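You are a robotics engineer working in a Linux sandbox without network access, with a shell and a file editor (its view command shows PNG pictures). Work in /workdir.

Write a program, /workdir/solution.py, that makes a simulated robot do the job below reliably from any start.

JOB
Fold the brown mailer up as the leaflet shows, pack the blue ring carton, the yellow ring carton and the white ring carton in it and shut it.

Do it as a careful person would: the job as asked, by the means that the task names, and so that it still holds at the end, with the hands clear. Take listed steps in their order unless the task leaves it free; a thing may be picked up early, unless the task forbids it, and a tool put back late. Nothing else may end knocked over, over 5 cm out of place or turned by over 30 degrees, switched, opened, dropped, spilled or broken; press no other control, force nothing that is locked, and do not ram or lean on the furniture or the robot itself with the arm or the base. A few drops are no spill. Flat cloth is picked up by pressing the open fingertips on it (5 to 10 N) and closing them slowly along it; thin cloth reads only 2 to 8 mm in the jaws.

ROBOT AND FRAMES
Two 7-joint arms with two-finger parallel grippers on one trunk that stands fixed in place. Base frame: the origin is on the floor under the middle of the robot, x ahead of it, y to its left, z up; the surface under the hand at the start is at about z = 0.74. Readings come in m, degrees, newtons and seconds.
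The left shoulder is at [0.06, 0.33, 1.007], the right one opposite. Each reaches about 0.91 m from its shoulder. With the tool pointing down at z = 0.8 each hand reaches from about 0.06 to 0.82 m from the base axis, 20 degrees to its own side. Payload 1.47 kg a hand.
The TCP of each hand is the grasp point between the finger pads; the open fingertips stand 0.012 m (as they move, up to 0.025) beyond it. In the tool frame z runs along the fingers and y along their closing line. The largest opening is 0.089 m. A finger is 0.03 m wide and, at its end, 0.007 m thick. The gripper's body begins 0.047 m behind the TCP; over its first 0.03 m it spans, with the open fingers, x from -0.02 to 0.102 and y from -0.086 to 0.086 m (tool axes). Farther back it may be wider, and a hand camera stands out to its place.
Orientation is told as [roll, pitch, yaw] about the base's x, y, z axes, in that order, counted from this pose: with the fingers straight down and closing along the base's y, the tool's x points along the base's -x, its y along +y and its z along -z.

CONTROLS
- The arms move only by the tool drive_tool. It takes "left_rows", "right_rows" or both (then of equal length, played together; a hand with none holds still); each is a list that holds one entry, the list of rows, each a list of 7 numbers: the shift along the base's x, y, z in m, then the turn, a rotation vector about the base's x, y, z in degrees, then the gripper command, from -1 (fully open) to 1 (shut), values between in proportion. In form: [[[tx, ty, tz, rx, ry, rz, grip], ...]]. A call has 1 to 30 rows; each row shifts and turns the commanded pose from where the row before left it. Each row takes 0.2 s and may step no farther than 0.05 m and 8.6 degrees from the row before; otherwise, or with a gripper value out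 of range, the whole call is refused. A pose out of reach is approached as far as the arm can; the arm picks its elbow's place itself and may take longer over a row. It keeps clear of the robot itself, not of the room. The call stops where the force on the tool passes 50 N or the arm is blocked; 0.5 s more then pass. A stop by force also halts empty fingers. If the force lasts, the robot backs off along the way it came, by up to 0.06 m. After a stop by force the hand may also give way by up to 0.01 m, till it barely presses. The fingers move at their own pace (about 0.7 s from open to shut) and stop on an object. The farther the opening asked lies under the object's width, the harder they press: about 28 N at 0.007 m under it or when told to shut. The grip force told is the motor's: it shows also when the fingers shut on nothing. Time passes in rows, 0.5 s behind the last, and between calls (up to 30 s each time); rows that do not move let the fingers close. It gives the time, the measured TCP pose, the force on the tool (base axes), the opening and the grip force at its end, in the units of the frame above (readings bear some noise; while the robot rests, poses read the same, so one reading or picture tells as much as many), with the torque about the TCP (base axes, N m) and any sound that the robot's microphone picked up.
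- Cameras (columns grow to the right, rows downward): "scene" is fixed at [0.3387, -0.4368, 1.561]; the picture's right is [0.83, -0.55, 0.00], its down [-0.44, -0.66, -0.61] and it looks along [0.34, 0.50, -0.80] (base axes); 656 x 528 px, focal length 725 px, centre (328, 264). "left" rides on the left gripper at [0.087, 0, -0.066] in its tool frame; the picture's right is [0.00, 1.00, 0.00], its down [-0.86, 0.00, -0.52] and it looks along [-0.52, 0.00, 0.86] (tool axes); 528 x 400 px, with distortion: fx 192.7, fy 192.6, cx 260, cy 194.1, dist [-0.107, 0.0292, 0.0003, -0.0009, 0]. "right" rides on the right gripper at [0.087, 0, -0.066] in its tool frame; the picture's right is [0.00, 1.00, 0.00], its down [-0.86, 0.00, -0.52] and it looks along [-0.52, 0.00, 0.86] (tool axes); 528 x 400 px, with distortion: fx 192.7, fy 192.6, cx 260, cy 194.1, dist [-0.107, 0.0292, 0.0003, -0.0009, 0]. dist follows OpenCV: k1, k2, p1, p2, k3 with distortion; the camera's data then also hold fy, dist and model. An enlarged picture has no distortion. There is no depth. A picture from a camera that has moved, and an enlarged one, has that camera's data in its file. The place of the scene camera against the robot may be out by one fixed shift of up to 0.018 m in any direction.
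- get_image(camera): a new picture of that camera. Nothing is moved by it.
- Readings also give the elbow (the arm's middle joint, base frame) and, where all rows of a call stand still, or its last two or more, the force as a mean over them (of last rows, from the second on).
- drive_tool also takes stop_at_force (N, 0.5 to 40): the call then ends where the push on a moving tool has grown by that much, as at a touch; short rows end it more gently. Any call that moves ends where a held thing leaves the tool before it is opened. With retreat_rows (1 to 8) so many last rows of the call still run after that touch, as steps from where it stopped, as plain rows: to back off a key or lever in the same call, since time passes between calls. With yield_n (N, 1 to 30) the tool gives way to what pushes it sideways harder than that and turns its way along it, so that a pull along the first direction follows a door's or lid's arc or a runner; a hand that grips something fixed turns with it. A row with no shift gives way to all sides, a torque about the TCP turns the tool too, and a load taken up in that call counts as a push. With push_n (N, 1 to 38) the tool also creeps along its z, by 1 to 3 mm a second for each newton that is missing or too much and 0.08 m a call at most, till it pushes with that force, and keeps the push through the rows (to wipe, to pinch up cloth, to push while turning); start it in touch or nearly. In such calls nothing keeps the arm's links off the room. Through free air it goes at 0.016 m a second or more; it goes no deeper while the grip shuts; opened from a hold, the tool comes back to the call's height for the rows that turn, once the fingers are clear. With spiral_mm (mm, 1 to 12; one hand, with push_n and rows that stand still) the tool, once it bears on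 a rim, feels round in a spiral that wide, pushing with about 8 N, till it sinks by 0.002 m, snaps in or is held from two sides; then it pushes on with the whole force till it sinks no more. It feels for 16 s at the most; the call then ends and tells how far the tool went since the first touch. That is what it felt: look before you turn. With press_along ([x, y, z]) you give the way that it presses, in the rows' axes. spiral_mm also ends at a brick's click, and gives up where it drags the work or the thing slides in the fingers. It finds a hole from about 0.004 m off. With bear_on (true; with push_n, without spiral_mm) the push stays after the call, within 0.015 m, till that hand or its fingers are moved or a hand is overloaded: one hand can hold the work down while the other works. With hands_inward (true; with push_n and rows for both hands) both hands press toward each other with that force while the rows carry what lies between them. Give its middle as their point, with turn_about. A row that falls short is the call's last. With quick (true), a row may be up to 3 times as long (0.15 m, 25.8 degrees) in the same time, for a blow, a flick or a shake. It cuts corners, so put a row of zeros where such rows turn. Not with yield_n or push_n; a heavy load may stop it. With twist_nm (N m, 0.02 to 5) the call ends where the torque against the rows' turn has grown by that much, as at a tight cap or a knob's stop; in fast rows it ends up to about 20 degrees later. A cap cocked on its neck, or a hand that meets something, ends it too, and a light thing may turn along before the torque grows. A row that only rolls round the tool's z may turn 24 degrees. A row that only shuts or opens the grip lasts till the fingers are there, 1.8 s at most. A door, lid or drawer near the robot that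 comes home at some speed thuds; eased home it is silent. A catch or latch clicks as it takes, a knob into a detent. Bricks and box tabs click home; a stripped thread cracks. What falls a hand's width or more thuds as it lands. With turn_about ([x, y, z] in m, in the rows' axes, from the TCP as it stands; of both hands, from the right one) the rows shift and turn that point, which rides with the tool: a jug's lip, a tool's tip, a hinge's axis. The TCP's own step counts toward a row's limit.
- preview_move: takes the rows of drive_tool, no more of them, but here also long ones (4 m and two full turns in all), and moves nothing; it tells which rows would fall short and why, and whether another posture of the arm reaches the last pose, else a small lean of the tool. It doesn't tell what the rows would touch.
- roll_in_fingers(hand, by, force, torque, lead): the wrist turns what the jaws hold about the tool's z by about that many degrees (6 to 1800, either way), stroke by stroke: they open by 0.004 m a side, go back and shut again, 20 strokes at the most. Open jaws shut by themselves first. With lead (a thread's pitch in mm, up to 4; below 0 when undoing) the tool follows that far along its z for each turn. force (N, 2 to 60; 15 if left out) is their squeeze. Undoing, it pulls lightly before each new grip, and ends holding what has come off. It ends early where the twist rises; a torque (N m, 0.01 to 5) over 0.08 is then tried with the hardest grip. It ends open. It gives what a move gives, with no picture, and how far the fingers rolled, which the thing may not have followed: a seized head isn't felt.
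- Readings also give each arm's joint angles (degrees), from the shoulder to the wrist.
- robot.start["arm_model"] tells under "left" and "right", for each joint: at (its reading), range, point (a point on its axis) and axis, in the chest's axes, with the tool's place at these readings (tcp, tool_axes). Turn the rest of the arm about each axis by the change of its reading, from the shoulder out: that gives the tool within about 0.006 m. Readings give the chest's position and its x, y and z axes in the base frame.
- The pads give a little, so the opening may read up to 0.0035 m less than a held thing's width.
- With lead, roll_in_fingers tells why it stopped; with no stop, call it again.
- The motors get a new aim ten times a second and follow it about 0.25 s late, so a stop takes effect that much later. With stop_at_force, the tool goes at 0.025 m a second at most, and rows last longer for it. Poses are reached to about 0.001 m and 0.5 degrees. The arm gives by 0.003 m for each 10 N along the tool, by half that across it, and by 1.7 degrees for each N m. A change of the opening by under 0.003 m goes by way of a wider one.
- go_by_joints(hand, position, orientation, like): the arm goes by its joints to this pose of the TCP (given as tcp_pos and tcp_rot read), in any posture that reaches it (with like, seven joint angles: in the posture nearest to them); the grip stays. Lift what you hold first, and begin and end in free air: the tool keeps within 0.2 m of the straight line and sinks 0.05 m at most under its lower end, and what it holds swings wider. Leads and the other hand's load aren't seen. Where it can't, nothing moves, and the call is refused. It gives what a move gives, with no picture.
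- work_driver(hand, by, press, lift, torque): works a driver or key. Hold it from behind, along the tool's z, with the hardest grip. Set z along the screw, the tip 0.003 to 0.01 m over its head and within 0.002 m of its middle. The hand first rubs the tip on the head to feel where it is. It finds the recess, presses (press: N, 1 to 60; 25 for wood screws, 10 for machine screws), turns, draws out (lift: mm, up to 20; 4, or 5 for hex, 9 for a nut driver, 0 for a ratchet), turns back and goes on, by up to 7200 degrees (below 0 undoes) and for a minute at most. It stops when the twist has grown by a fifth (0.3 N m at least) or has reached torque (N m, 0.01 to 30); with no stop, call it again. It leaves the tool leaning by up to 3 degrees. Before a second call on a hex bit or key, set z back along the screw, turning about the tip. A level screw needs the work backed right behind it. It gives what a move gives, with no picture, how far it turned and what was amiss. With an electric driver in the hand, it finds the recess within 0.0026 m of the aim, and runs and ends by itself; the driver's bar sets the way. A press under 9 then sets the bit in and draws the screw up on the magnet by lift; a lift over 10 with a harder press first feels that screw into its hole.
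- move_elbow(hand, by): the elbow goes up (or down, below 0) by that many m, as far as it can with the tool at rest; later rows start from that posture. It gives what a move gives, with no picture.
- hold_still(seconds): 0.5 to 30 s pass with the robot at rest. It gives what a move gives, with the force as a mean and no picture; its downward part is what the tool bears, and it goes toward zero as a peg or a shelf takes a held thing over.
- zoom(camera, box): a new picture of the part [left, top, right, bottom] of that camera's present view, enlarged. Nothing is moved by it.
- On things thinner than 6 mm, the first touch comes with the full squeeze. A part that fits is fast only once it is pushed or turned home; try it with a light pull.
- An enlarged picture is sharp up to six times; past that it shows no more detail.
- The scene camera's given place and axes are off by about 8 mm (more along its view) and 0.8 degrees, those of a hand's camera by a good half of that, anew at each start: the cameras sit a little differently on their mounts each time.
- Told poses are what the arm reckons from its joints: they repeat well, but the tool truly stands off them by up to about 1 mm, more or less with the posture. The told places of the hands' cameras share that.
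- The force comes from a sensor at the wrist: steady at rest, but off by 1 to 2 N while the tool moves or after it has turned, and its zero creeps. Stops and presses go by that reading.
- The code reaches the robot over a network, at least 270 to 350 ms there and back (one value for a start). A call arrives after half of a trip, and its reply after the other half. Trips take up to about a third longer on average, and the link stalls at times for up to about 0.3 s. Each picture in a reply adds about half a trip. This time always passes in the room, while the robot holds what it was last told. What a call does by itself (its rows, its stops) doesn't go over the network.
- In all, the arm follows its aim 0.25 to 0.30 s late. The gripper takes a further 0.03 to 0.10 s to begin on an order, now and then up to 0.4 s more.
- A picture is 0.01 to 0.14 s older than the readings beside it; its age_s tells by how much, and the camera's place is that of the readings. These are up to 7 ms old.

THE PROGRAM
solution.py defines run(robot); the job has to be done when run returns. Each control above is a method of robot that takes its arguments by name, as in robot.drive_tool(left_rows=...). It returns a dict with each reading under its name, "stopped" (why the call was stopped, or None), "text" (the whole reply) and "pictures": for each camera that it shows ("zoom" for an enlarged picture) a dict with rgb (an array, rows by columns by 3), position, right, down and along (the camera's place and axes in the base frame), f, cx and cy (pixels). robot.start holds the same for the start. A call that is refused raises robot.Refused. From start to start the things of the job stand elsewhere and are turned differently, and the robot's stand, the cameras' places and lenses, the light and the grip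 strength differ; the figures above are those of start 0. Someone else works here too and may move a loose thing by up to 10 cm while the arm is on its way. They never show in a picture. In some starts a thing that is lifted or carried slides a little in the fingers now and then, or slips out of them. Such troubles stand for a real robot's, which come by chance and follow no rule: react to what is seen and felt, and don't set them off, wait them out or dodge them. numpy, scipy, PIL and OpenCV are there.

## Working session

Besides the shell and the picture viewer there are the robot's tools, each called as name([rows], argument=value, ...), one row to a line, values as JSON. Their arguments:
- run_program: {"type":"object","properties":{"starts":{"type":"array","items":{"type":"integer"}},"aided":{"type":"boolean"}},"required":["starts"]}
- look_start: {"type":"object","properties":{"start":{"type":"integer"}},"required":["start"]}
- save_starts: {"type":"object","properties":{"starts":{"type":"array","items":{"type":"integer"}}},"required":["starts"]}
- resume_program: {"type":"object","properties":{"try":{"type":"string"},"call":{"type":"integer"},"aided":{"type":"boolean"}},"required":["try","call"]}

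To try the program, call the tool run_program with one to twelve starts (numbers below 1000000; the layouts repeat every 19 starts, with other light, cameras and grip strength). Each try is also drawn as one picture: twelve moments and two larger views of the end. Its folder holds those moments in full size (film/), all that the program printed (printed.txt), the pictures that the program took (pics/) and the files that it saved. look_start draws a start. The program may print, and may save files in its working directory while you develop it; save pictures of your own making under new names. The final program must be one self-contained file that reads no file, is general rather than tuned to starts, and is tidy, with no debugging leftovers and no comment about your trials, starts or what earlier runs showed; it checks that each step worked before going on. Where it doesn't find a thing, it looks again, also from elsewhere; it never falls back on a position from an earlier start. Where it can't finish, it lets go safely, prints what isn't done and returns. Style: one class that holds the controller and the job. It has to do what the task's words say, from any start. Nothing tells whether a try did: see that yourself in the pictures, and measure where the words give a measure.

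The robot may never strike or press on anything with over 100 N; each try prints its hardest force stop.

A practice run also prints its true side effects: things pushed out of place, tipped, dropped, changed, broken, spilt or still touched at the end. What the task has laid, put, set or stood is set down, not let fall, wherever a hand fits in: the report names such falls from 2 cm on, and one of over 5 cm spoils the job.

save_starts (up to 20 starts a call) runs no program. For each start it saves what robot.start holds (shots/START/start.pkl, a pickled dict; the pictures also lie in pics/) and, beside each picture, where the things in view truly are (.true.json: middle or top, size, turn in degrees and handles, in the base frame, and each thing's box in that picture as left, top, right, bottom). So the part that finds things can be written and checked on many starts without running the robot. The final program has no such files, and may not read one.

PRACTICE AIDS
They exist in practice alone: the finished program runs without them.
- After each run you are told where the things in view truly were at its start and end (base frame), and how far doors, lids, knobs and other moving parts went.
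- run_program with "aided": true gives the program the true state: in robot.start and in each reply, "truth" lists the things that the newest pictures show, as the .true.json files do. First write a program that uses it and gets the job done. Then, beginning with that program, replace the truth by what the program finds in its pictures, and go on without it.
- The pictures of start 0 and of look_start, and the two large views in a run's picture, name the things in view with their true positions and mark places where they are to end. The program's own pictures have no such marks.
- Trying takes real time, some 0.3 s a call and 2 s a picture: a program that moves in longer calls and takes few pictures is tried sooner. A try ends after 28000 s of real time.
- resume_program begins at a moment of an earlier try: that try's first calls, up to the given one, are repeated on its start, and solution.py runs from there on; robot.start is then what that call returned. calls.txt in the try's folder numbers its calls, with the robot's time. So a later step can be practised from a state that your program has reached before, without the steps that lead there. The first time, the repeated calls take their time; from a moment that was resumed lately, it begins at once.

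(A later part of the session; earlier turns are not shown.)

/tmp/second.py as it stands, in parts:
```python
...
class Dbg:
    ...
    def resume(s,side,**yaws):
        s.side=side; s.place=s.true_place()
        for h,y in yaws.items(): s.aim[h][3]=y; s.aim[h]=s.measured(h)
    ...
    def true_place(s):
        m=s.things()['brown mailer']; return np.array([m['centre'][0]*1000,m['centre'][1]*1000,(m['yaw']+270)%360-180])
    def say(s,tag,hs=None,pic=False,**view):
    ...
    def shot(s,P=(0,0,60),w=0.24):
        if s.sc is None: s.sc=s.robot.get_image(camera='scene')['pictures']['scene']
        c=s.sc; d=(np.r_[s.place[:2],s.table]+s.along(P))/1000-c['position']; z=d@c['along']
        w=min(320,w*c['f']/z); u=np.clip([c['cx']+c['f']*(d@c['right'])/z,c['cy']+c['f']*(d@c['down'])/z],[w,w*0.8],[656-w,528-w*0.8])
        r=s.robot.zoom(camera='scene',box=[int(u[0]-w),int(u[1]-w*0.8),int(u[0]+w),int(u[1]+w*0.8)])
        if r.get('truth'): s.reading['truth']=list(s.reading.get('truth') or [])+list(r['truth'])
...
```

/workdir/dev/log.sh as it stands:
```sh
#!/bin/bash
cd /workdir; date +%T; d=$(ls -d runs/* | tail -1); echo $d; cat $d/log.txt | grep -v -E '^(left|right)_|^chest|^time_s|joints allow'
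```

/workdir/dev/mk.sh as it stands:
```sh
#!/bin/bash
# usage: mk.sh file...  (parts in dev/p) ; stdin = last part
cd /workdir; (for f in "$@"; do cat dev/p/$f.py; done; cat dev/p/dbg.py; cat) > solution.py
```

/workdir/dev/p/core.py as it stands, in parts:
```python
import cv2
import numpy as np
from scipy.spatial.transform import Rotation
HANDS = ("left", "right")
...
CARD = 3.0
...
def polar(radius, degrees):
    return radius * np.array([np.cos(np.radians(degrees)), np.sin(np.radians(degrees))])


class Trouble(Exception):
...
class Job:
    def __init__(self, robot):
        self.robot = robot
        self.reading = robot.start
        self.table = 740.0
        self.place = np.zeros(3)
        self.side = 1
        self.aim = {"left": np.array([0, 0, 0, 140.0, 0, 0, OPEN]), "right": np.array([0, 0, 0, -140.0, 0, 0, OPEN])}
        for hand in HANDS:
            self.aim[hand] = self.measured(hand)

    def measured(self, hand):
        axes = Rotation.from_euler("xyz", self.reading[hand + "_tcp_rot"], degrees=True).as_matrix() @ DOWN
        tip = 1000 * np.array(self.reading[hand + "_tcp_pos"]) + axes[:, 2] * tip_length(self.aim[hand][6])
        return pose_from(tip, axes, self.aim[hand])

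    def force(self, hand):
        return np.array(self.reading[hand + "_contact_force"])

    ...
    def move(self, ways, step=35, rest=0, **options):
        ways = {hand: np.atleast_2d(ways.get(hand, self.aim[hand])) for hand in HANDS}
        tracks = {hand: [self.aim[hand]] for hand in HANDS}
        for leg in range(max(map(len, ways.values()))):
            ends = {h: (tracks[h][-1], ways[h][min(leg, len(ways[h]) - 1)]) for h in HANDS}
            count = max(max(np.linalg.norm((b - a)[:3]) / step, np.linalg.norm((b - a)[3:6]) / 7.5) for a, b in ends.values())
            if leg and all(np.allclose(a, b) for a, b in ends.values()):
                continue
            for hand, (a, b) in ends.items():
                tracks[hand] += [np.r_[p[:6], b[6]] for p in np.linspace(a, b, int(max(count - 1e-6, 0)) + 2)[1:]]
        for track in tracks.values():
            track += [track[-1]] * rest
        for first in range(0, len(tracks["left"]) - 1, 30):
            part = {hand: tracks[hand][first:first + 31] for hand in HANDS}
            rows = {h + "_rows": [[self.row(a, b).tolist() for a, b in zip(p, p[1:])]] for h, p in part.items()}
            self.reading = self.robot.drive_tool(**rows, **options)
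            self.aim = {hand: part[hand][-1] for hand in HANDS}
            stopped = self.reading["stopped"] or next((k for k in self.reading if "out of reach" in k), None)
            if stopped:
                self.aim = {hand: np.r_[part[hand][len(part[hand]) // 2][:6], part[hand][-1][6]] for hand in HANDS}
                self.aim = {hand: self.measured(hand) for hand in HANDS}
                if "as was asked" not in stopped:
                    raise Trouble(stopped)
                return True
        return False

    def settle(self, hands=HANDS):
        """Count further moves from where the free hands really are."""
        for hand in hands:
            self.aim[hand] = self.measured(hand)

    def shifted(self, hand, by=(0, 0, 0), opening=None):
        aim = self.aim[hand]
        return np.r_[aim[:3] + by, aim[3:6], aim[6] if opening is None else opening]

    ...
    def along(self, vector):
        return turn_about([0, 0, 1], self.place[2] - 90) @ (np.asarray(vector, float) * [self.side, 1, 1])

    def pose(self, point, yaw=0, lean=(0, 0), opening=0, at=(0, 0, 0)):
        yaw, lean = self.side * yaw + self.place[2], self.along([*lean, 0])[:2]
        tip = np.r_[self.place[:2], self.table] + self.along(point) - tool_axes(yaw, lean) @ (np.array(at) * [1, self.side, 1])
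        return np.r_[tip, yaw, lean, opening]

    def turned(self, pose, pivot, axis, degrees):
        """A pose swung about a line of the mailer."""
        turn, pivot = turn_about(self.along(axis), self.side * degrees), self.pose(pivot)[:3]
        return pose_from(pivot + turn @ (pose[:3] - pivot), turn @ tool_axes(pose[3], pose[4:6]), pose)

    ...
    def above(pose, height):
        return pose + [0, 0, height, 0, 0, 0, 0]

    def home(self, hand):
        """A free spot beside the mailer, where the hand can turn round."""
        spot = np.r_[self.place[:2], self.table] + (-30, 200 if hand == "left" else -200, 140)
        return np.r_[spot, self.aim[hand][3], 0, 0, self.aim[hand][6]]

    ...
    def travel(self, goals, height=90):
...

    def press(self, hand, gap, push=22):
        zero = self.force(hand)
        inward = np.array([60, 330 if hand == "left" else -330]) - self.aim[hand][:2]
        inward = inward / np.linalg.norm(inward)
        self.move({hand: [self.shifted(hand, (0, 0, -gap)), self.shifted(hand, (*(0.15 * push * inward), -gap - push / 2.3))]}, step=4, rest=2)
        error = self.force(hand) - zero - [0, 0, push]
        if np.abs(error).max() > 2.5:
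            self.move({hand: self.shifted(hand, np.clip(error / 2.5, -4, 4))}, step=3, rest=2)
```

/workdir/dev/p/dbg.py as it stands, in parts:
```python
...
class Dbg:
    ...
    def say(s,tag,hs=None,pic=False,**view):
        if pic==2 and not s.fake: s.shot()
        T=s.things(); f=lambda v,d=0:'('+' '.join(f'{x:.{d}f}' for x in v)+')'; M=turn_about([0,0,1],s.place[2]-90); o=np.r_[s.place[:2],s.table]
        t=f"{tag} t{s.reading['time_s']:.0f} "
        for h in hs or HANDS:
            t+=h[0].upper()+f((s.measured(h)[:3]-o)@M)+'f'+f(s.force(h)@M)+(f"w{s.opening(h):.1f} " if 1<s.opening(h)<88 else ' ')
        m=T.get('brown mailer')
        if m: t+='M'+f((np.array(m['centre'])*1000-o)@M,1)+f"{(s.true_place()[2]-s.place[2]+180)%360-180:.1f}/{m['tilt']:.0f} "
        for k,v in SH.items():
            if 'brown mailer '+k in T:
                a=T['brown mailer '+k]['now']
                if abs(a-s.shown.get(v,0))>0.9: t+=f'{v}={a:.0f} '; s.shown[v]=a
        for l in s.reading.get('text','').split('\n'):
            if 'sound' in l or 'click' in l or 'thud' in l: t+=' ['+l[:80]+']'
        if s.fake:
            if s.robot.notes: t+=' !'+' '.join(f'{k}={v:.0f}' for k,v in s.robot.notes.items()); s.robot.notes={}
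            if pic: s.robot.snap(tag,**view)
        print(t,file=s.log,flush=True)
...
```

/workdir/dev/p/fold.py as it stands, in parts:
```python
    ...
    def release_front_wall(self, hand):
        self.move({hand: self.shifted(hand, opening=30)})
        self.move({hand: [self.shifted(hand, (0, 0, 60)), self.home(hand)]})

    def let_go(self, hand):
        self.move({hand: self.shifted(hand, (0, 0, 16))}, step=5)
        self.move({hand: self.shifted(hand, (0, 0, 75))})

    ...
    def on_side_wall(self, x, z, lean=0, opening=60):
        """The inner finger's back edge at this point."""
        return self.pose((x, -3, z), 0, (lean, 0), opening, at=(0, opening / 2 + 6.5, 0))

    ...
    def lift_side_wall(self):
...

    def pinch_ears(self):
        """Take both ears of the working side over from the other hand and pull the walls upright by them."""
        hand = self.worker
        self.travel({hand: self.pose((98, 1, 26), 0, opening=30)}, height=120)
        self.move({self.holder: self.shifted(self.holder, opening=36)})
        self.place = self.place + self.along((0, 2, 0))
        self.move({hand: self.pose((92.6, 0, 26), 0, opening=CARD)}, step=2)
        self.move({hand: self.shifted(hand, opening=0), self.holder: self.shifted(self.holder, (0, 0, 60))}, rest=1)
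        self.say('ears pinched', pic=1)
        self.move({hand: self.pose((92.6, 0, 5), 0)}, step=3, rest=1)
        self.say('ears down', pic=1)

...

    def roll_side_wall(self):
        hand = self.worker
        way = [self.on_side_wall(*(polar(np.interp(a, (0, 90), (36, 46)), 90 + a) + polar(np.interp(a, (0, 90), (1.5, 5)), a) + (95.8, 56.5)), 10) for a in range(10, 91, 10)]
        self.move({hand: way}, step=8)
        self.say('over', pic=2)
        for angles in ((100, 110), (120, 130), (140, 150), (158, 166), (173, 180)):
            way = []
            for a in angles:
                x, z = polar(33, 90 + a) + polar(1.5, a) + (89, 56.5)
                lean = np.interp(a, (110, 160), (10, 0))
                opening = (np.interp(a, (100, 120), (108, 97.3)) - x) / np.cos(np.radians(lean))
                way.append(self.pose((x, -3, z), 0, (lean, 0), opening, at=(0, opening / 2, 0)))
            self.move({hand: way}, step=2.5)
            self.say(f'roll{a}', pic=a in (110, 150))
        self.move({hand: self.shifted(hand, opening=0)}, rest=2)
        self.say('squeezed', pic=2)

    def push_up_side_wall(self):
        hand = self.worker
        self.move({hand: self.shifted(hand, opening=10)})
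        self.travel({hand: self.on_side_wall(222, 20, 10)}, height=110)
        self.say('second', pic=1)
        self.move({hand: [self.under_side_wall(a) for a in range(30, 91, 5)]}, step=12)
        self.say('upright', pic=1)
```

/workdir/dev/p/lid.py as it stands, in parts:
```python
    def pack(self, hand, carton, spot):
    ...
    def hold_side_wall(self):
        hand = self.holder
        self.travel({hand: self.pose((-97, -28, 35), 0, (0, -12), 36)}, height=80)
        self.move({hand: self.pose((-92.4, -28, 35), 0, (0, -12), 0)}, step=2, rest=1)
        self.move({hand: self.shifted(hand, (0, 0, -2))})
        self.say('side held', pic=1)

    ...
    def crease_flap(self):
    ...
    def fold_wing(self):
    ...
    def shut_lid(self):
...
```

View /workdir/view/m.png

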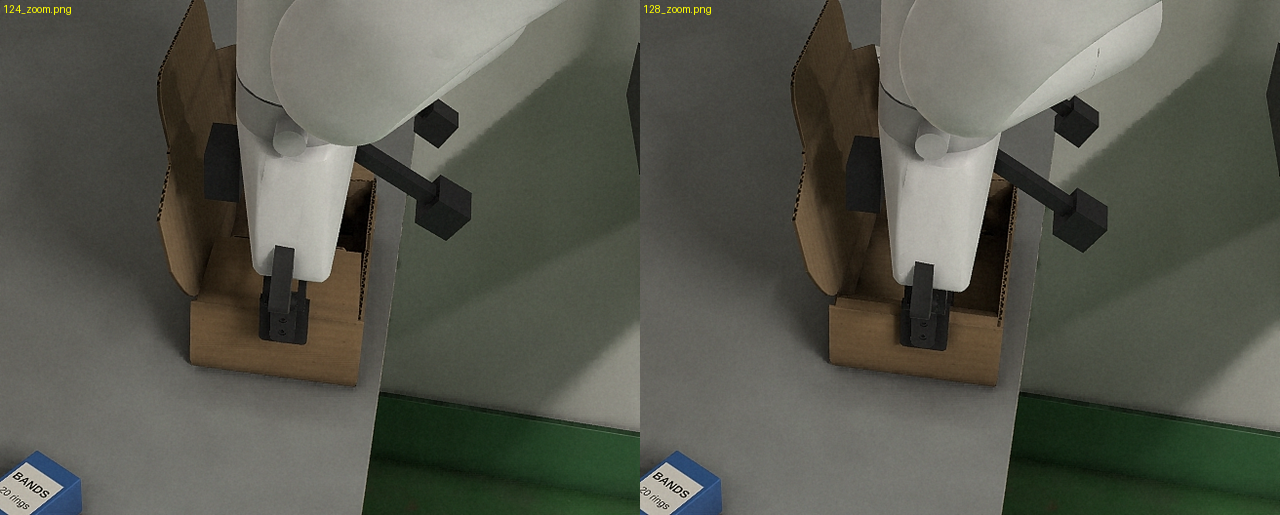

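```bash
cd /workdir/dev; python3 - <<'E'
p='p/core.py'; s=open(p).read()
a=s.index("            if stopped:\n                self.aim = {hand: np.r_[part"); b=s.index("    def settle")
s=s[:a]+'''            if stopped:
                row = first + int((re.findall(r"row (\\d+)", stopped) or [1])[0])
                self.aim = {hand: tracks[hand][row] for hand in HANDS}
                self.settle()
                if "left the tool" in stopped and not self.carrying:
                    self.say('lost hold')
                    return self.move({hand: tracks[hand][row:] for hand in HANDS}, 1.2 * step, rest, **options)
                if "as was asked" not in stopped:
                    raise Trouble(stopped)
                return True
        return False

'''+s[b:]
s=s.replace("import cv2\n","import re\n\nimport cv2\n").replace("        self.side = 1\n        self.aim =","        self.side = 1\n        self.carrying = False\n        self.aim =")
open(p,'w').write(s)
p='p/fold.py'; s=open(p).read()
s=s.replace("""        self.say('squeezed', pic=2)
""","""        self.say('squeezed', pic=2)
        self.move({hand: self.shifted(hand, (0, 0, -5))}, step=2, rest=1)
        self.say('seated')
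""")
open(p,'w').write(s)
E
cat > main7.py <<'E'
class Dev(Job,Dbg):
    def re(s):
        if not s.fake: s.shot()
        s.place=s.true_place()
    def main(s):
        C=dict(blue=(582,338,243),yellow=(723,434,259),white=(572,-263,250))
        s.resume(-1); s.aim['left'][6]=60; s.settle(); s.aim['right'][2]-=9
        s.roll_side_wall()
        s.side=1; s.move({'right':s.pose((92.6,0,8),0,opening=10)},step=4); s.lift_side_wall(); s.roll_side_wall()
        s.move({h:s.shifted(h,opening=30) for h in HANDS}); s.move({h:[s.shifted(h,(0,0,60)),s.home(h)] for h in HANDS}); s.say('sides',pic=2); s.settle()
        if min(s.shown['Li'],s.shown['Ri'])<80: return
        s.re(); s.pack('left',C['blue'],(-47,20)); s.pack('left',C['yellow'],(47,20)); s.pack('right',C['white'],(0,-19)); s.say('packed',pic=2); s.re()
        s.side=-1; s.hold_side_wall(); s.fold_wing(); s.side=1; s.hold_side_wall(); s.release_front_wall('right'); s.crease_flap(); s.fold_wing(); s.release_front_wall('left')
        s.re(); s.shut_lid(); s.let_go('left'); s.say('end',pic=2)
E
./mk.sh core fold lid < main7.py
```

```text
(no output)
```

resume_program(try="028_start16", call=94, aided=true)

```text
start 16: the program ran to its end; ended at 244 s after 13 calls; force stops 1, the hardest at 50 N; side effects: mailer is still touched; mailer right front ear is still touched; mailer right back ear is still touched; mailer right side is still touched; mailer left side is still touched; mailer left inner is still touched; picture: runs/029_start16/film.png
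truly, at the start (base frame, m): brown mailer middle [0.498, 0.074, 0.741], turned -91.0 degrees; blue ring carton middle [0.582, 0.338, 0.754], turned 153.0 degrees; brown mailer inside top [0.502, 0.074, 0.743], turned -91.0 degrees; yellow ring carton middle [0.723, 0.434, 0.754], turned 169.0 degrees; white ring carton middle [0.572, -0.263, 0.754], turned 160.0 degrees; brown mailer left inner wall middle [0.5, 0.259, 0.741], turned to 0.0 degrees (shut 90.0, open 0.0); brown mailer right inner wall middle [0.495, -0.111, 0.741], turned to 0.0 degrees (shut 90.0, open 0.0); brown mailer left wall top middle [0.5, 0.228, 0.741], turned to 0.0 degrees (shut 90.0, open 0.0); brown mailer right wall top middle [0.496, -0.08, 0.741], turned to 0.0 degrees (shut 90.0, open 0.0); brown mailer left front ear middle [0.416, 0.193, 0.741], turned to -0.0 degrees (shut 90.0, open 0.0); brown mailer right front ear middle [0.412, -0.042, 0.741], turned to -0.0 degrees (shut 90.0, open 0.0); brown mailer right outer wall middle [0.496, -0.049, 0.741], turned to -0.0 degrees (shut 90.0, open 0.0); brown mailer left outer wall middle [0.499, 0.198, 0.741], turned to -0.0 degrees (shut 90.0, open 0.0); brown mailer right back ear middle [0.58, -0.045, 0.741], turned to 0.0 degrees (shut 90.0, open 0.0); brown mailer left back ear middle [0.583, 0.191, 0.741], turned to 0.0 degrees (shut 90.0, open 0.0); steel flask middle [0.615, 0.555, 0.807], turned -90.0 degrees
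truly, at the end (base frame, m): brown mailer middle [0.462, 0.071, 0.741], turned -88.0 degrees; blue ring carton middle [0.582, 0.338, 0.754], turned 153.0 degrees; brown mailer inside top [0.466, 0.071, 0.743], turned -88.0 degrees; yellow ring carton middle [0.723, 0.434, 0.754], turned 169.0 degrees; white ring carton middle [0.572, -0.263, 0.754], turned 160.0 degrees; brown mailer left wall top middle [0.459, 0.168, 0.797], turned to 80.3 degrees (shut 90.0, open 0.0); brown mailer left outer wall middle [0.459, 0.169, 0.769], turned to 84.9 degrees (shut 90.0, open 0.0); brown mailer left inner wall middle [0.46, 0.138, 0.797], turned to 17.3 degrees (shut 90.0, open 0.0); brown mailer right front ear middle [0.429, -0.024, 0.771], turned to 87.8 degrees (shut 90.0, open 0.0); brown mailer left front ear middle [0.423, 0.163, 0.771], turned to 88.4 degrees (shut 90.0, open 0.0); brown mailer left back ear middle [0.495, 0.165, 0.77], turned to 88.6 degrees (shut 90.0, open 0.0); brown mailer right back ear middle [0.501, -0.021, 0.77], turned to 87.9 degrees (shut 90.0, open 0.0); brown mailer right outer wall middle [0.466, -0.053, 0.742], turned to 0.0 degrees (shut 90.0, open 0.0); brown mailer right wall top middle [0.467, -0.084, 0.742], turned to 0.0 degrees (shut 90.0, open 0.0); brown mailer right inner wall middle [0.468, -0.114, 0.742], turned to -0.0 degrees (shut 90.0, open 0.0); brown mailer left lid wing middle [0.544, 0.178, 0.849], turned to -1.5 degrees (shut 90.0, open 0.0)
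truly, parts that move: brown mailer left inner wall turns from 90 (shut) to 0 (open) degrees: 0 at the start, 0 to 20.1 on the way, 17.3 at the end; brown mailer right inner wall turns from 90 (shut) to 0 (open) degrees: 0 at the start, 0 to 0 on the way, -0 at the end; brown mailer left wall top turns from 90 (shut) to 0 (open) degrees: 0 at the start, 0 to 82.5 on the way, 80.3 at the end; brown mailer right wall top turns from 90 (shut) to 0 (open) degrees: 0 at the start, 0 to 0 on the way, 0 at the end; brown mailer left front ear turns from 90 (shut) to 0 (open) degrees: -0 at the start, -2 to 163.7 on the way, 88.4 at the end; brown mailer right front ear turns from 90 (shut) to 0 (open) degrees: -0 at the start, -1.9 to 163.2 on the way, 87.8 at the end; brown mailer right outer wall turns from 90 (shut) to 0 (open) degrees: -0 at the start, -0 to 6.9 on the way, 0 at the end; brown mailer left outer wall turns from 90 (shut) to 0 (open) degrees: -0 at the start, -0 to 90.3 on the way, 84.9 at the end
```

```bash
/workdir/dev/log.sh | cut -c1-200
```

```text
06:15:52
runs/029_start16
over t227 L(-84 -2 57)f(1 1 6)w62.0 R(92 -2 8)f(-0 2 21)w3.3 M(0.0 0.0 1.0)0.0/0 Lfe=90 Lbe=90 Lo=90 Lt=62 Li=14 Lw=-2 Rfe=91 Rbe=91 Ro=1 
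roll110 t231 L(-76 -1 47)f(4 -0 12)w48.8 R(92 -2 8)f(-0 2 20)w3.3 M(0.0 0.0 1.0)0.0/0 Lo=89 Lt=74 Li=20 
roll130 t233 L(-83 -0 38)f(-6 -0 12)w39.6 R(93 -2 8)f(-0 2 20)w3.3 M(0.0 0.0 1.0)0.0/0 Li=17 
roll150 t236 L(-87 -0 32)f(-6 1 10)w32.8 R(93 -2 8)f(0 1 21)w3.3 M(1.0 -0.0 1.0)0.0/0 Li=13 
roll166 t237 L(-88 -0 31)f(-3 -2 15)w33.2 R(93 -2 8)f(0 2 20)w3.3 M(1.0 -0.0 1.0)0.0/0 Li=12 
roll180 t238 L(-88 0 30)f(4 0 14)w33.7 R(93 -2 8)f(1 1 21)w3.3 M(1.0 -0.0 1.0)0.0/0 
squeezed t240 L(-91 0 28)f(-2 -1 13)w34.3 R(93 -3 8)f(0 2 20)w3.3 M(1.0 -0.0 1.0)0.0/0 Lo=86 Lt=82 Li=10 
seated t242 L(-91 0 25)f(-3 -4 20)w33.7 R(93 -3 8)f(-0 2 20)w3.3 M(1.0 -0.0 1.0)0.0/0 Lt=77 Li=19 
EXC [('main', 536), ('move', 103)] Trouble('stopped in row 2 (right hand): the force on the tool passed its limit at 50 N (the readings are from after the stop); the commanded pose is now the measured
end t243 L(-91 0 25)f(-1 0 0)w33.7 R(94 -5 3)f(1 -1 2)w9.9 M(2.0 -0.1 2.0)0.0/0 Lfe=88 Lbe=89 Lt=80 Li=17 Rfe=87 Rbe=87 Ro=0 
```

```bash
cd /workdir/dev; python3 - <<'E'
p='p/fold.py'; s=open(p).read()
a=s.index("    def roll_side_wall"); b=s.index("        for angles in ((100, 110)")
s=s[:a]+'''    def ease_ears(self):
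        """Let the clamped ears rise a little, so that the inner wall fits between front and back."""
        hand = self.holder
        height = self.measured(hand)[2] + 3.5
        self.move({hand: self.shifted(hand, (0, 0, height - 2.5 - self.aim[hand][2]))}, step=4, rest=1)
        self.say('easing')
        self.move({hand: self.shifted(hand, (0, 0, height - self.measured(hand)[2]))}, rest=1)
        self.say('eased', pic=1)

    def over_side_wall(self, angle):
        x, z = polar(np.interp(angle, (0, 90), (36, 46)), 90 + angle) + polar(np.interp(angle, (0, 90), (1.5, 5)), angle)
        return self.on_side_wall(95.8 + x, 56.5 + z, 10)

    def bend_side_wall(self):
        self.move({self.worker: [self.over_side_wall(a) for a in range(10, 61, 10)]}, step=8)
        self.say('bent')

    def roll_side_wall(self):
        hand = self.worker
        self.move({hand: [self.over_side_wall(a) for a in (70, 80, 90)]}, step=8)
        self.say('over', pic=1)
'''+s[b:]
open(p,'w').write(s)
p='main7.py'; s=open(p).read()
s=s.replace("        s.roll_side_wall()\n","        s.bend_side_wall(); s.ease_ears(); s.roll_side_wall()\n").replace("s.lift_side_wall(); s.roll","s.lift_side_wall(); s.bend_side_wall(); s.roll").replace("(92.6,0,8)","(92.6,0,12)")
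open(p,'w').write(s)
E
./mk.sh core fold lid < main7.py
```

```text
(no output)
```

resume_program(try="028_start16", call=94, aided=true)

```text
start 16: the program ran to its end; ended at 283 s after 34 calls; force stops 0; side effects: none; picture: runs/030_start16/film.png
truly, at the start (base frame, m): brown mailer middle [0.498, 0.074, 0.741], turned -91.0 degrees; blue ring carton middle [0.582, 0.338, 0.754], turned 153.0 degrees; brown mailer inside top [0.502, 0.074, 0.743], turned -91.0 degrees; yellow ring carton middle [0.723, 0.434, 0.754], turned 169.0 degrees; white ring carton middle [0.572, -0.263, 0.754], turned 160.0 degrees; brown mailer left inner wall middle [0.5, 0.259, 0.741], turned to 0.0 degrees (shut 90.0, open 0.0); brown mailer right inner wall middle [0.495, -0.111, 0.741], turned to 0.0 degrees (shut 90.0, open 0.0); brown mailer left wall top middle [0.5, 0.228, 0.741], turned to 0.0 degrees (shut 90.0, open 0.0); brown mailer right wall top middle [0.496, -0.08, 0.741], turned to 0.0 degrees (shut 90.0, open 0.0); brown mailer left front ear middle [0.416, 0.193, 0.741], turned to -0.0 degrees (shut 90.0, open 0.0); brown mailer right front ear middle [0.412, -0.042, 0.741], turned to -0.0 degrees (shut 90.0, open 0.0); brown mailer right outer wall middle [0.496, -0.049, 0.741], turned to -0.0 degrees (shut 90.0, open 0.0); brown mailer left outer wall middle [0.499, 0.198, 0.741], turned to -0.0 degrees (shut 90.0, open 0.0); brown mailer right back ear middle [0.58, -0.045, 0.741], turned to 0.0 degrees (shut 90.0, open 0.0); brown mailer left back ear middle [0.583, 0.191, 0.741], turned to 0.0 degrees (shut 90.0, open 0.0); steel flask middle [0.615, 0.555, 0.807], turned -90.0 degrees
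truly, at the end (base frame, m): brown mailer middle [0.463, 0.073, 0.741], turned -88.0 degrees; blue ring carton middle [0.582, 0.338, 0.754], turned 153.0 degrees; brown mailer inside top [0.467, 0.073, 0.743], turned -88.0 degrees; yellow ring carton middle [0.723, 0.434, 0.754], turned 169.0 degrees; white ring carton middle [0.572, -0.263, 0.754], turned 160.0 degrees; brown mailer left lid wing middle [0.544, 0.181, 0.85], turned to -1.4 degrees (shut 90.0, open 0.0); brown mailer left wall top middle [0.46, 0.165, 0.798], turned to 72.0 degrees (shut 90.0, open 0.0); brown mailer right lid wing middle [0.548, -0.028, 0.851], turned to 8.4 degrees (shut 90.0, open 0.0); brown mailer right inner wall middle [0.47, -0.111, 0.742], turned to 0.0 degrees (shut 90.0, open 0.0); brown mailer right front ear middle [0.431, -0.023, 0.771], turned to 84.0 degrees (shut 90.0, open 0.0); brown mailer right wall top middle [0.469, -0.081, 0.742], turned to 0.1 degrees (shut 90.0, open 0.0); brown mailer left front ear middle [0.424, 0.164, 0.771], turned to 89.5 degrees (shut 90.0, open 0.0); brown mailer left outer wall middle [0.46, 0.169, 0.769], turned to 89.9 degrees (shut 90.0, open 0.0); brown mailer left inner wall middle [0.46, 0.162, 0.772], turned to 106.9 degrees (shut 90.0, open 0.0); brown mailer left back ear middle [0.495, 0.167, 0.771], turned to 89.5 degrees (shut 90.0, open 0.0); brown mailer right outer wall middle [0.468, -0.05, 0.742], turned to 0.5 degrees (shut 90.0, open 0.0)
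truly, parts that move: brown mailer left inner wall turns from 90 (shut) to 0 (open) degrees: 0 at the start, 0 to 109 on the way, 106.9 at the end; brown mailer right inner wall turns from 90 (shut) to 0 (open) degrees: 0 at the start, 0 to 0 on the way, 0 at the end; brown mailer left wall top turns from 90 (shut) to 0 (open) degrees: 0 at the start, 0 to 98.4 on the way, 72 at the end; brown mailer right wall top turns from 90 (shut) to 0 (open) degrees: 0 at the start, 0 to 0.1 on the way, 0.1 at the end; brown mailer left front ear turns from 90 (shut) to 0 (open) degrees: -0 at the start, -0 to 90.3 on the way, 89.5 at the end; brown mailer right front ear turns from 90 (shut) to 0 (open) degrees: -0 at the start, -0 to 91.1 on the way, 84 at the end; brown mailer right outer wall turns from 90 (shut) to 0 (open) degrees: -0 at the start, -0 to 1.4 on the way, 0.5 at the end; brown mailer left outer wall turns from 90 (shut) to 0 (open) degrees: -0 at the start, -0 to 90.5 on the way, 89.9 at the end
```

```bash
/workdir/dev/log.sh | cut -c1-200
```

```text
06:20:26
runs/030_start16
bent t226 L(-97 -3 75)f(-2 -0 2)w60.7 R(92 -2 8)f(-0 2 20)w3.3 M(0.0 0.0 2.0)0.0/0 Lfe=90 Lbe=90 Lo=90 Lt=34 Li=14 Lw=-1 Rfe=91 Rbe=91 Ro=1 
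easing t228 L(-97 -3 75)f(-2 -1 2)w60.7 R(95 -6 9)f(-0 3 6)w3.3 M(3.9 -2.1 1.0)-1.0/0 Li=12 
eased t229 L(-97 -3 75)f(-2 -1 2)w60.7 R(96 -8 9)f(1 2 2)w3.3 M(4.9 -3.2 2.0)-1.0/0 
over t230 L(-85 -2 56)f(-0 -0 5)w61.6 R(96 -9 9)f(-0 2 3)w3.3 M(4.9 -4.2 1.0)-1.0/0 Lt=66 Li=14 
roll110 t234 L(-74 -2 48)f(6 -2 14)w48.8 R(96 -9 9)f(-1 2 3)w3.3 M(4.9 -4.2 1.0)-2.0/0 Lo=88 Lt=77 Li=18 
roll130 t236 L(-79 -2 37)f(2 1 6)w36.1 R(96 -9 10)f(-1 1 4)w3.3 M(3.9 -4.1 1.0)-2.0/0 Lt=98 Li=36 
lost hold t237 L(-81 -3 31)f(0 -1 0)w26.4 R(96 -10 10)f(-0 1 1)w3.3 M(3.8 -5.1 2.0)-1.0/0 Li=47 
roll150 t240 L(-85 -1 30)f(-1 1 3)w26.4 R(92 -2 13)f(1 -1 -0)w3.3 M(1.0 -0.0 3.0)1.0/1 Li=49 
roll166 t241 L(-88 -0 28)f(-1 1 6)w20.0 R(92 -2 13)f(1 -0 0)w3.3 M(1.0 -0.0 3.0)1.0/1 Lo=89 Li=62 
roll180 t243 L(-90 -0 29)f(3 -0 9)w18.7 R(92 -2 12)f(-2 0 0)w3.3 M(-1.0 0.0 3.0)0.0/1 Lt=93 Li=69 Rfe=90 Rbe=90 
squeezed t244 L(-90 0 29)f(1 -1 12)w18.7 R(92 -2 12)f(-2 0 -0)w3.3 M(0.0 0.0 3.0)0.0/1 Li=70 
seated t247 L(-89 0 29)f(-1 -4 25)w18.5 R(92 -2 12)f(-2 0 -0)w3.3 M(0.0 0.0 2.0)0.0/1 Lt=92 
tilted t253 L(-91 1 29)f(3 -1 16)w16.1 R(265 -3 4)f(0 -0 -0)w60.1 M(-1.0 1.0 5.0)0.0/2 F=84 B=84 lid=-13 Lt=82 Li=85 
preload t255 L(-92 1 29)f(3 -1 16)w16.1 R(249 -3 7)f(0 -0 -0)w60.1 M(-1.0 1.0 4.0)0.0/2 
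half t257 L(-91 1 28)f(-2 -3 21)w16.5 R(211 -2 54)f(0 -0 0)w60.1 M(-1.0 1.0 1.0)0.0/0 B=83 Lt=81 Li=87 
upright t260 L(-91 1 28)f(-2 -3 21)w16.1 R(140 -3 83)f(0 0 0)w60.1 M(-1.0 1.0 1.0)0.0/0 Rfe=84 Rbe=79 Rw=8 
bent t262 L(-91 1 28)f(-2 -2 21)w16.1 R(97 -3 74)f(0 0 0)w60.1 M(-1.0 1.0 1.0)0.0/0 Lt=80 Li=88 
over t263 L(-91 1 28)f(-2 -3 20)w16.1 R(86 -3 54)f(0 0 0)w60.1 M(-1.0 1.0 1.0)0.0/0 
roll110 t266 L(-91 1 28)f(-2 -2 20)w15.6 R(80 -3 42)f(0 0 0)w46.0 M(-1.0 1.0 1.0)0.0/0 Lt=79 Li=89 
roll130 t268 L(-91 1 28)f(-2 -2 21)w15.6 R(80 -2 34)f(0 0 0)w35.2 M(-1.0 1.0 1.0)0.0/0 Rbe=85 
roll150 t270 L(-91 1 28)f(-2 -3 21)w14.7 R(84 -2 27)f(0 -0 0)w26.0 M(-1.0 1.0 1.0)0.0/0 Lt=76 Li=94 Rfe=85 
roll166 t272 L(-92 1 27)f(-2 -3 22)w14.1 R(89 -3 24)f(0 -0 -0)w18.0 M(-1.0 1.0 1.0)0.0/0 Lt=74 Li=97 
roll180 t273 L(-92 1 27)f(-2 -1 18)w9.2 R(93 -2 22)f(0 -0 0)w9.9 M(1.0 1.0 1.0)0.0/0 Lo=90 Lt=71 Li=109 Rfe=86 Rbe=86 
squeezed t275 L(-92 1 27)f(-2 -1 19)w9.2 R(93 -3 23)f(0 0 -0)w2.9 M(1.0 1.0 2.0)0.0/0 Rfe=90 Rbe=90 
seated t277 L(-92 1 27)f(-2 -1 18)w9.2 R(92 -2 23)f(3 -4 9)w3.3 M(1.0 1.0 1.0)0.0/0 Rfe=91 Rbe=91 
sides t282 L(-201 -23 140)f(-0 0 -0)w30.4 R(199 -36 140)f(-0 -0 -0)w29.9 M(0.0 1.0 1.0)0.0/0 Lt=72 Li=107 Rfe=84 
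EXC [('main', 554)] KeyError('Ri')
end t282 L(-201 -23 140)f(-0 0 -0)w30.4 R(199 -36 140)f(-0 -0 -0)w29.9 M(0.0 1.0 1.0)0.0/0 
```

```bash
cd /workdir/dev; python3 - <<'E'
p='p/core.py'; s=open(p).read()
a=s.index("    def press(")
s=s[:a]+'''    def press(self, hand, gap, push=22, aside=(0, 0, 0)):
        zero, touch = self.force(hand), self.shifted(hand, np.add(aside, (0, 0, -gap)))
        inward = np.array([60, 330 if hand == "left" else -330]) - touch[:2]
        give = np.r_[0.15 * inward / np.linalg.norm(inward), -1 / 2.3, 0, 0, 0, 0]
        self.move({hand: [touch, touch + push * give]}, step=4, rest=2)
        error = self.force(hand) - zero - [0, 0, push]
        if np.abs(error).max() > 2.5:
            self.move({hand: self.shifted(hand, np.clip(error / 2.5, -4, 4))}, step=3, rest=2)
'''
open(p,'w').write(s)
p='p/fold.py'; s=open(p).read()
a=s.index("    def pinch_ears"); b=s.index("    def push_up_side_wall")
s=s[:a]+'''    def square_walls(self):
        """Pull front and back upright by their ears, and hold them so from the other side."""
        worker, holder = self.worker, self.holder
        self.travel({worker: self.pose((98, 7, 30), opening=30)}, height=120)
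        self.move({worker: self.pose((92.6, 7, 30), opening=CARD)}, step=2)
        self.move({worker: self.shifted(worker, opening=0)}, rest=1)
        self.say('ears pinched', pic=1)
        self.press(worker, 24, 26, self.along((0, -4, 0)))
        self.say('ears down', pic=1)
        self.release_front_wall(holder)
        self.travel({holder: self.pose((-97, 2, 18), opening=30)}, height=80)
        self.move({holder: self.pose((-92.6, 2, 18), opening=10)}, step=2)
        self.press(holder, 15)
        self.say('clamped', pic=1)
        eased = self.above(self.measured(worker), 3)
        self.move({worker: self.above(eased, -1)}, step=4, rest=1)
        self.say('easing')
        self.move({worker: self.shifted(worker, (0, 0, eased[2] - self.measured(worker)[2]))}, rest=1)
        self.say('eased', pic=2)
        self.move({holder: self.shifted(holder, opening=0)}, rest=1)

    def over_side_wall(self, angle):
        x, z = polar(np.interp(angle, (0, 90), (44, 54)), 90 + angle) + polar(np.interp(angle, (0, 90), (1.5, 5)), angle)
        return self.on_side_wall(95.8 + x, 56.5 + z, 10)

    def astride_side_wall(self, angle):
        x, z = polar(42, 90 + angle) + polar(1.5, angle) + (89, np.interp(angle, (150, 170), (57.5, 60)))
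        lean = np.interp(angle, (110, 160), (10, 0))
        opening = (np.interp(angle, (100, 130), (108, 97.3)) - x) / np.cos(np.radians(lean))
        return self.pose((x, -3, z), 0, (lean, 0), opening, at=(0, opening / 2, 0))

    def roll_side_wall(self):
        hand = self.worker
        self.move({hand: [self.over_side_wall(a) for a in range(10, 91, 10)]}, step=10)
        self.say('over', pic=1)
        for angles in ((100, 110), (120, 130, 140, 150), (158, 166), (173, 180)):
            self.move({hand: [self.astride_side_wall(a) for a in angles]}, step=3)
            self.say(f'roll{angles[-1]}', pic=1)
        self.move({hand: self.shifted(hand, opening=0)}, rest=2)
        self.say('squeezed', pic=1)
        for _ in range(4):
            if self.opening(hand) < 11:
                break
            self.move({hand: [self.pose((92.4, -3, 18), 0, (lean, 0)) for lean in (4, 8, 4, 0, -3, 0)]}, rest=2)
            self.say('rocked')
        self.move({hand: self.shifted(hand, opening=20)})
        self.move({hand: [self.pose((92.4, -3, 68), opening=20), self.pose((88.5, -3, 68))]}, rest=1)
        self.say('let')
        self.press(hand, 10, 20)
        self.say('seated', pic=2)
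        self.move({hand: self.pose((92.4, -3, 68))}, step=6)

'''+s[b:]
open(p,'w').write(s)
E
cat > main7.py <<'E'
class Dev(Job,Dbg):
    def re(s):
        if not s.fake: s.shot()
        s.place=s.true_place()
    def main(s):
        C=dict(blue=(582,338,243),yellow=(723,434,259),white=(572,-263,250))
        s.resume(-1,right=-270); s.aim['right'][2]-=2.5; s.place=s.place+s.along((0,-2,0))
        s.square_walls(); s.push_up_side_wall(); s.roll_side_wall()
        s.side=1; s.move({'left':[s.shifted('left',opening=30),s.pose((-92.4,-3,24),opening=30)]},step=15); s.move({'left':s.shifted('left',opening=0)},rest=1)
        s.move({'right':s.pose((92.6,2,5))},step=4); s.move({'right':s.shifted('right',opening=12)}); s.say('free')
        s.lift_side_wall(); s.roll_side_wall()
        s.move({h:s.shifted(h,opening=30) for h in HANDS}); s.move({h:[s.shifted(h,(0,0,60)),s.home(h)] for h in HANDS}); s.say('sides',pic=2); s.settle()
        if min(s.shown['Li'],s.shown['Ri'])<80: return
        s.re(); s.pack('left',C['blue'],(-47,20)); s.pack('left',C['yellow'],(47,20)); s.pack('right',C['white'],(0,-19)); s.say('packed',pic=2); s.re()
        s.side=-1; s.hold_side_wall(); s.fold_wing(); s.side=1; s.hold_side_wall(); s.release_front_wall('right'); s.crease_flap(); s.fold_wing(); s.release_front_wall('left')
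        s.re(); s.shut_lid(); s.let_go('left'); s.say('end',pic=2)
E
./mk.sh core fold lid < main7.py
```

```text
(no output)
```

resume_program(try="028_start16", call=79, aided=true)

```text
start 16: the program ran to its end; ended at 264 s after 35 calls; force stops 1, the hardest at 58 N; side effects: mailer is still touched; mailer right front ear is still touched; mailer right back ear is still touched; mailer right side is still touched; mailer left inner is still touched; picture: runs/031_start16/film.png
truly, at the start (base frame, m): brown mailer middle [0.498, 0.074, 0.741], turned -91.0 degrees; blue ring carton middle [0.582, 0.338, 0.754], turned 153.0 degrees; brown mailer inside top [0.502, 0.074, 0.743], turned -91.0 degrees; yellow ring carton middle [0.723, 0.434, 0.754], turned 169.0 degrees; white ring carton middle [0.572, -0.263, 0.754], turned 160.0 degrees; brown mailer left inner wall middle [0.5, 0.259, 0.741], turned to 0.0 degrees (shut 90.0, open 0.0); brown mailer right inner wall middle [0.495, -0.111, 0.741], turned to 0.0 degrees (shut 90.0, open 0.0); brown mailer left wall top middle [0.5, 0.228, 0.741], turned to 0.0 degrees (shut 90.0, open 0.0); brown mailer right wall top middle [0.496, -0.08, 0.741], turned to 0.0 degrees (shut 90.0, open 0.0); brown mailer left front ear middle [0.416, 0.193, 0.741], turned to -0.0 degrees (shut 90.0, open 0.0); brown mailer right front ear middle [0.412, -0.042, 0.741], turned to -0.0 degrees (shut 90.0, open 0.0); brown mailer right outer wall middle [0.496, -0.049, 0.741], turned to -0.0 degrees (shut 90.0, open 0.0); brown mailer left outer wall middle [0.499, 0.198, 0.741], turned to -0.0 degrees (shut 90.0, open 0.0); brown mailer right back ear middle [0.58, -0.045, 0.741],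 turned to 0.0 degrees (shut 90.0, open 0.0); brown mailer left back ear middle [0.583, 0.191, 0.741], turned to 0.0 degrees (shut 90.0, open 0.0); steel flask middle [0.615, 0.555, 0.807], turned -90.0 degrees
truly, at the end (base frame, m): brown mailer middle [0.458, 0.074, 0.741], turned -88.0 degrees; blue ring carton middle [0.582, 0.338, 0.754], turned 153.0 degrees; brown mailer inside top [0.462, 0.074, 0.743], turned -88.0 degrees; yellow ring carton middle [0.723, 0.434, 0.754], turned 169.0 degrees; white ring carton middle [0.572, -0.263, 0.754], turned 160.0 degrees; brown mailer left inner wall middle [0.455, 0.171, 0.796], turned to 75.0 degrees (shut 90.0, open 0.0); brown mailer right front ear middle [0.428, -0.019, 0.768], turned to 90.4 degrees (shut 90.0, open 0.0); brown mailer right back ear middle [0.493, -0.017, 0.767], turned to 90.6 degrees (shut 90.0, open 0.0); brown mailer right outer wall middle [0.462, -0.049, 0.742], turned to 0.1 degrees (shut 90.0, open 0.0); brown mailer left wall top middle [0.455, 0.199, 0.791], turned to 45.4 degrees (shut 90.0, open 0.0); brown mailer left front ear middle [0.423, 0.167, 0.768], turned to 87.7 degrees (shut 90.0, open 0.0); brown mailer left outer wall middle [0.455, 0.185, 0.765], turned to 57.6 degrees (shut 90.0, open 0.0); brown mailer left back ear middle [0.487, 0.168, 0.767], turned to 88.2 degrees (shut 90.0, open 0.0); brown mailer right wall top middle [0.463, -0.08, 0.742], turned to 0.0 degrees (shut 90.0, open 0.0); brown mailer left lid wing middle [0.523, 0.181, 0.853], turned to 0.0 degrees (shut 90.0, open 0.0); brown mailer right inner wall middle [0.464, -0.11, 0.742], turned to -0.0 degrees (shut 90.0, open 0.0)
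truly, parts that move: brown mailer left inner wall turns from 90 (shut) to 0 (open) degrees: 0 at the start, 0 to 110.7 on the way, 75 at the end; brown mailer right inner wall turns from 90 (shut) to 0 (open) degrees: 0 at the start, 0 to 0 on the way, -0 at the end; brown mailer left wall top turns from 90 (shut) to 0 (open) degrees: 0 at the start, 0 to 70.1 on the way, 45.4 at the end; brown mailer right wall top turns from 90 (shut) to 0 (open) degrees: 0 at the start, 0 to 0 on the way, 0 at the end; brown mailer left front ear turns from 90 (shut) to 0 (open) degrees: -0 at the start, -2 to 163.7 on the way, 87.7 at the end; brown mailer right front ear turns from 90 (shut) to 0 (open) degrees: -0 at the start, -1.9 to 163.2 on the way, 90.4 at the end; brown mailer right outer wall turns from 90 (shut) to 0 (open) degrees: -0 at the start, -0.3 to 6.9 on the way, 0.1 at the end; brown mailer left outer wall turns from 90 (shut) to 0 (open) degrees: -0 at the start, -0 to 90.4 on the way, 57.6 at the end
```

```bash
/workdir/dev/log.sh | cut -c1-200
```

```text
06:35:22
runs/031_start16
ears pinched t197 L(-93 7 29)f(-0 0 0)w3.3 R(56 -56 24)f(1 -2 4)w2.9 M(-0.0 2.0 1.0)0.0/0 F=90 B=67 Lfe=89 Lbe=89 Lo=38 Lt=1 Li=1 Rfe=84 Rbe=79 
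ears down t202 L(-93 4 3)f(-1 -4 25)w3.3 R(56 -56 24)f(-1 0 3)w3.3 M(-0.0 2.0 1.0)-1.0/0 B=92 Lo=13 
clamped t222 L(-93 4 3)f(1 0 21)w3.3 R(92 1 3)f(2 -2 18)w9.9 M(0.0 3.0 1.0)-1.0/0 Rfe=86 Rbe=86 Rw=8 
easing t224 L(-93 3 4)f(3 1 -2)w2.9 R(92 1 3)f(2 -2 19)w9.9 M(0.0 3.0 2.0)0.0/0 
eased t225 L(-93 3 5)f(3 1 -2)w3.3 R(92 1 3)f(2 -2 18)w10.3 M(-0.0 2.0 2.0)0.0/1 
second t237 L(-259 -4 14)f(-0 0 1)w60.1 R(91 2 3)f(1 -1 19)w3.3 M(-1.0 3.0 2.0)0.0/0 lid=-13 Rfe=90 Rbe=91 
upright t241 L(-141 -4 84)f(-1 -0 0)w60.1 R(91 2 3)f(1 -1 20)w3.3 M(-1.0 3.0 2.0)0.0/0 Lo=86 Lt=4 Li=4 
over t244 L(-79 -3 56)f(-1 2 3)w60.7 R(91 2 3)f(1 -1 19)w3.3 M(-1.0 3.0 1.0)0.0/0 Lo=90 Lt=67 Li=18 
roll110 t246 L(-78 -3 41)f(-1 -0 4)w57.2 R(91 2 3)f(1 -1 19)w3.3 M(-1.0 3.0 1.0)0.0/0 Lt=70 Li=40 
roll150 t248 L(-83 -3 22)f(-2 -0 4)w30.4 R(91 2 3)f(1 -1 19)w3.3 M(-1.0 3.0 1.0)0.0/0 Li=78 
roll166 t250 L(-89 -3 19)f(-1 1 1)w18.0 R(91 2 3)f(2 -2 21)w3.3 M(-1.0 3.0 1.0)0.0/0 Li=97 
roll180 t251 L(-93 -3 19)f(-1 1 2)w10.3 R(91 2 3)f(1 -1 19)w3.3 M(-1.0 3.0 1.0)0.0/0 Li=109 
squeezed t252 L(-93 -3 20)f(-2 -0 6)w9.2 R(91 2 3)f(1 -1 19)w3.3 M(-1.0 3.0 1.0)0.0/0 Li=111 
let t256 L(-90 -3 68)f(-1 0 0) R(90 2 3)f(0 -0 19)w3.3 M(-1.0 3.0 2.0)0.0/0 Lfe=87 Lo=60 Lt=41 Li=64 
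seated t260 L(-89 -3 57)f(-1 -1 20) R(91 2 3)f(-0 0 18)w3.3 M(-1.0 3.0 1.0)0.0/0 Lfe=88 Lo=58 Lt=44 Li=76 
EXC [('main', 548), ('move', 103)] Trouble('stopped in row 4 (left hand): the force on the tool passed its limit at 58 N (the readings are from after the stop); the commanded pose is now the measured 
end t264 L(-91 -1 57)f(-1 -2 6)w30.4 R(90 2 4)f(1 -1 3)w3.3 M(-1.0 3.0 1.0)0.0/0 Lt=45 Li=75 
```

```bash
cd /workdir/dev; head -3 ../runs/031*/calls.txt; tail -3 ../runs/031*/calls.txt; python3 - <<'E'
p='p/fold.py'; s=open(p).read()
s=s.replace("x, z = polar(42, 90 + angle) + polar(1.5, angle) + (89, np.interp(angle, (150, 170), (57.5, 60)))","x, z = polar(np.interp(angle, (100, 150), (40, 46)), 90 + angle) + polar(1.5, angle) + (89, np.interp(angle, (160, 180), (56.5, 59)))")
s=s.replace("np.interp(angle, (0, 90), (44, 54)), 90 + angle","np.interp(angle, (0, 90), (40, 49)), 90 + angle")
a=s.index("        for _ in range(4):\n            if self.opening(hand) < 11"); b=s.index("    def push_up_side_wall")
s=s[:a]+"\n"+s[b:]
open(p,'w').write(s)
p='p/dbg.py'; s=open(p).read()
s=s.replace("        if s.fake:\n            if s.robot.notes","        for k in s.reading:\n            if k not in s.known:\n                s.known[k]=1\n                if not k.startswith(('left_','right_','chest','time_s','text','stopped','pictures','truth')): t+=f' <{k[:60]}:{str(s.reading[k])[:60]}>'\n        if s.fake:\n            if s.robot.notes")
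open(p,'w').write(s)
E
cat > e2.py <<'E'
class Dev(Job,Dbg):
    def main(s):
        say=s.say; s.say=lambda *a,**k:None
        s.resume(-1,right=-270); s.aim['right'][2]-=2.5; s.place=s.place+s.along((0,-2,0))
        s.square_walls(); s.push_up_side_wall(); s.say=say; s.roll_side_wall(); h='left'
        a=s.measured(h); a[6]=0
        s.press(h,0,28); s.say('pressed',pic=2)
        a=s.measured(h); s.move({h:a},step=4); s.say('unloaded')
        s.move({h:[s.turned(a,(92.6,0,15),(0,1,0),x) for x in (-3,-6,-9)]},rest=2); s.say('lean in'); s.move({h:a}); s.say('straight')
        s.move({h:s.shifted(h,opening=12)},rest=2); s.say('loose'); s.robot.get_image(camera='right'); s.robot.get_image(camera='left')
        s.move({h:s.shifted(h,opening=8)},rest=2); s.say('tight'); s.move({h:s.shifted(h,(0,0,-7))},step=2,rest=2); s.say('slid')
        s.move({h:s.shifted(h,opening=12)},rest=1); s.move({h:s.pose((92.4,10,36),0,(0,-35),12)},step=5); s.move({h:s.pose((92.4,22,26),0,(0,-35),9.5)},step=5); s.say('leaned',pic=2)
        for i in range(7):
            s.move({h:s.shifted(h,(0,0,-3))},step=2,rest=1); s.say('palm')
            if s.force(h)[2]>22: break
        s.move({h:s.shifted(h,(0,0,15))},step=4); s.move({h:s.shifted(h,opening=24)},rest=2); s.say('open',pic=2); s.robot.get_image(camera='right')
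E
./mk.sh core fold lid < e2.py
```

```text
1 3.2 s drive_tool
2 4.7 s drive_tool
3 8.8 s drive_tool
112 261.9 s drive_tool
113 263.7 s drive_tool
114 264.1 s zoom
```

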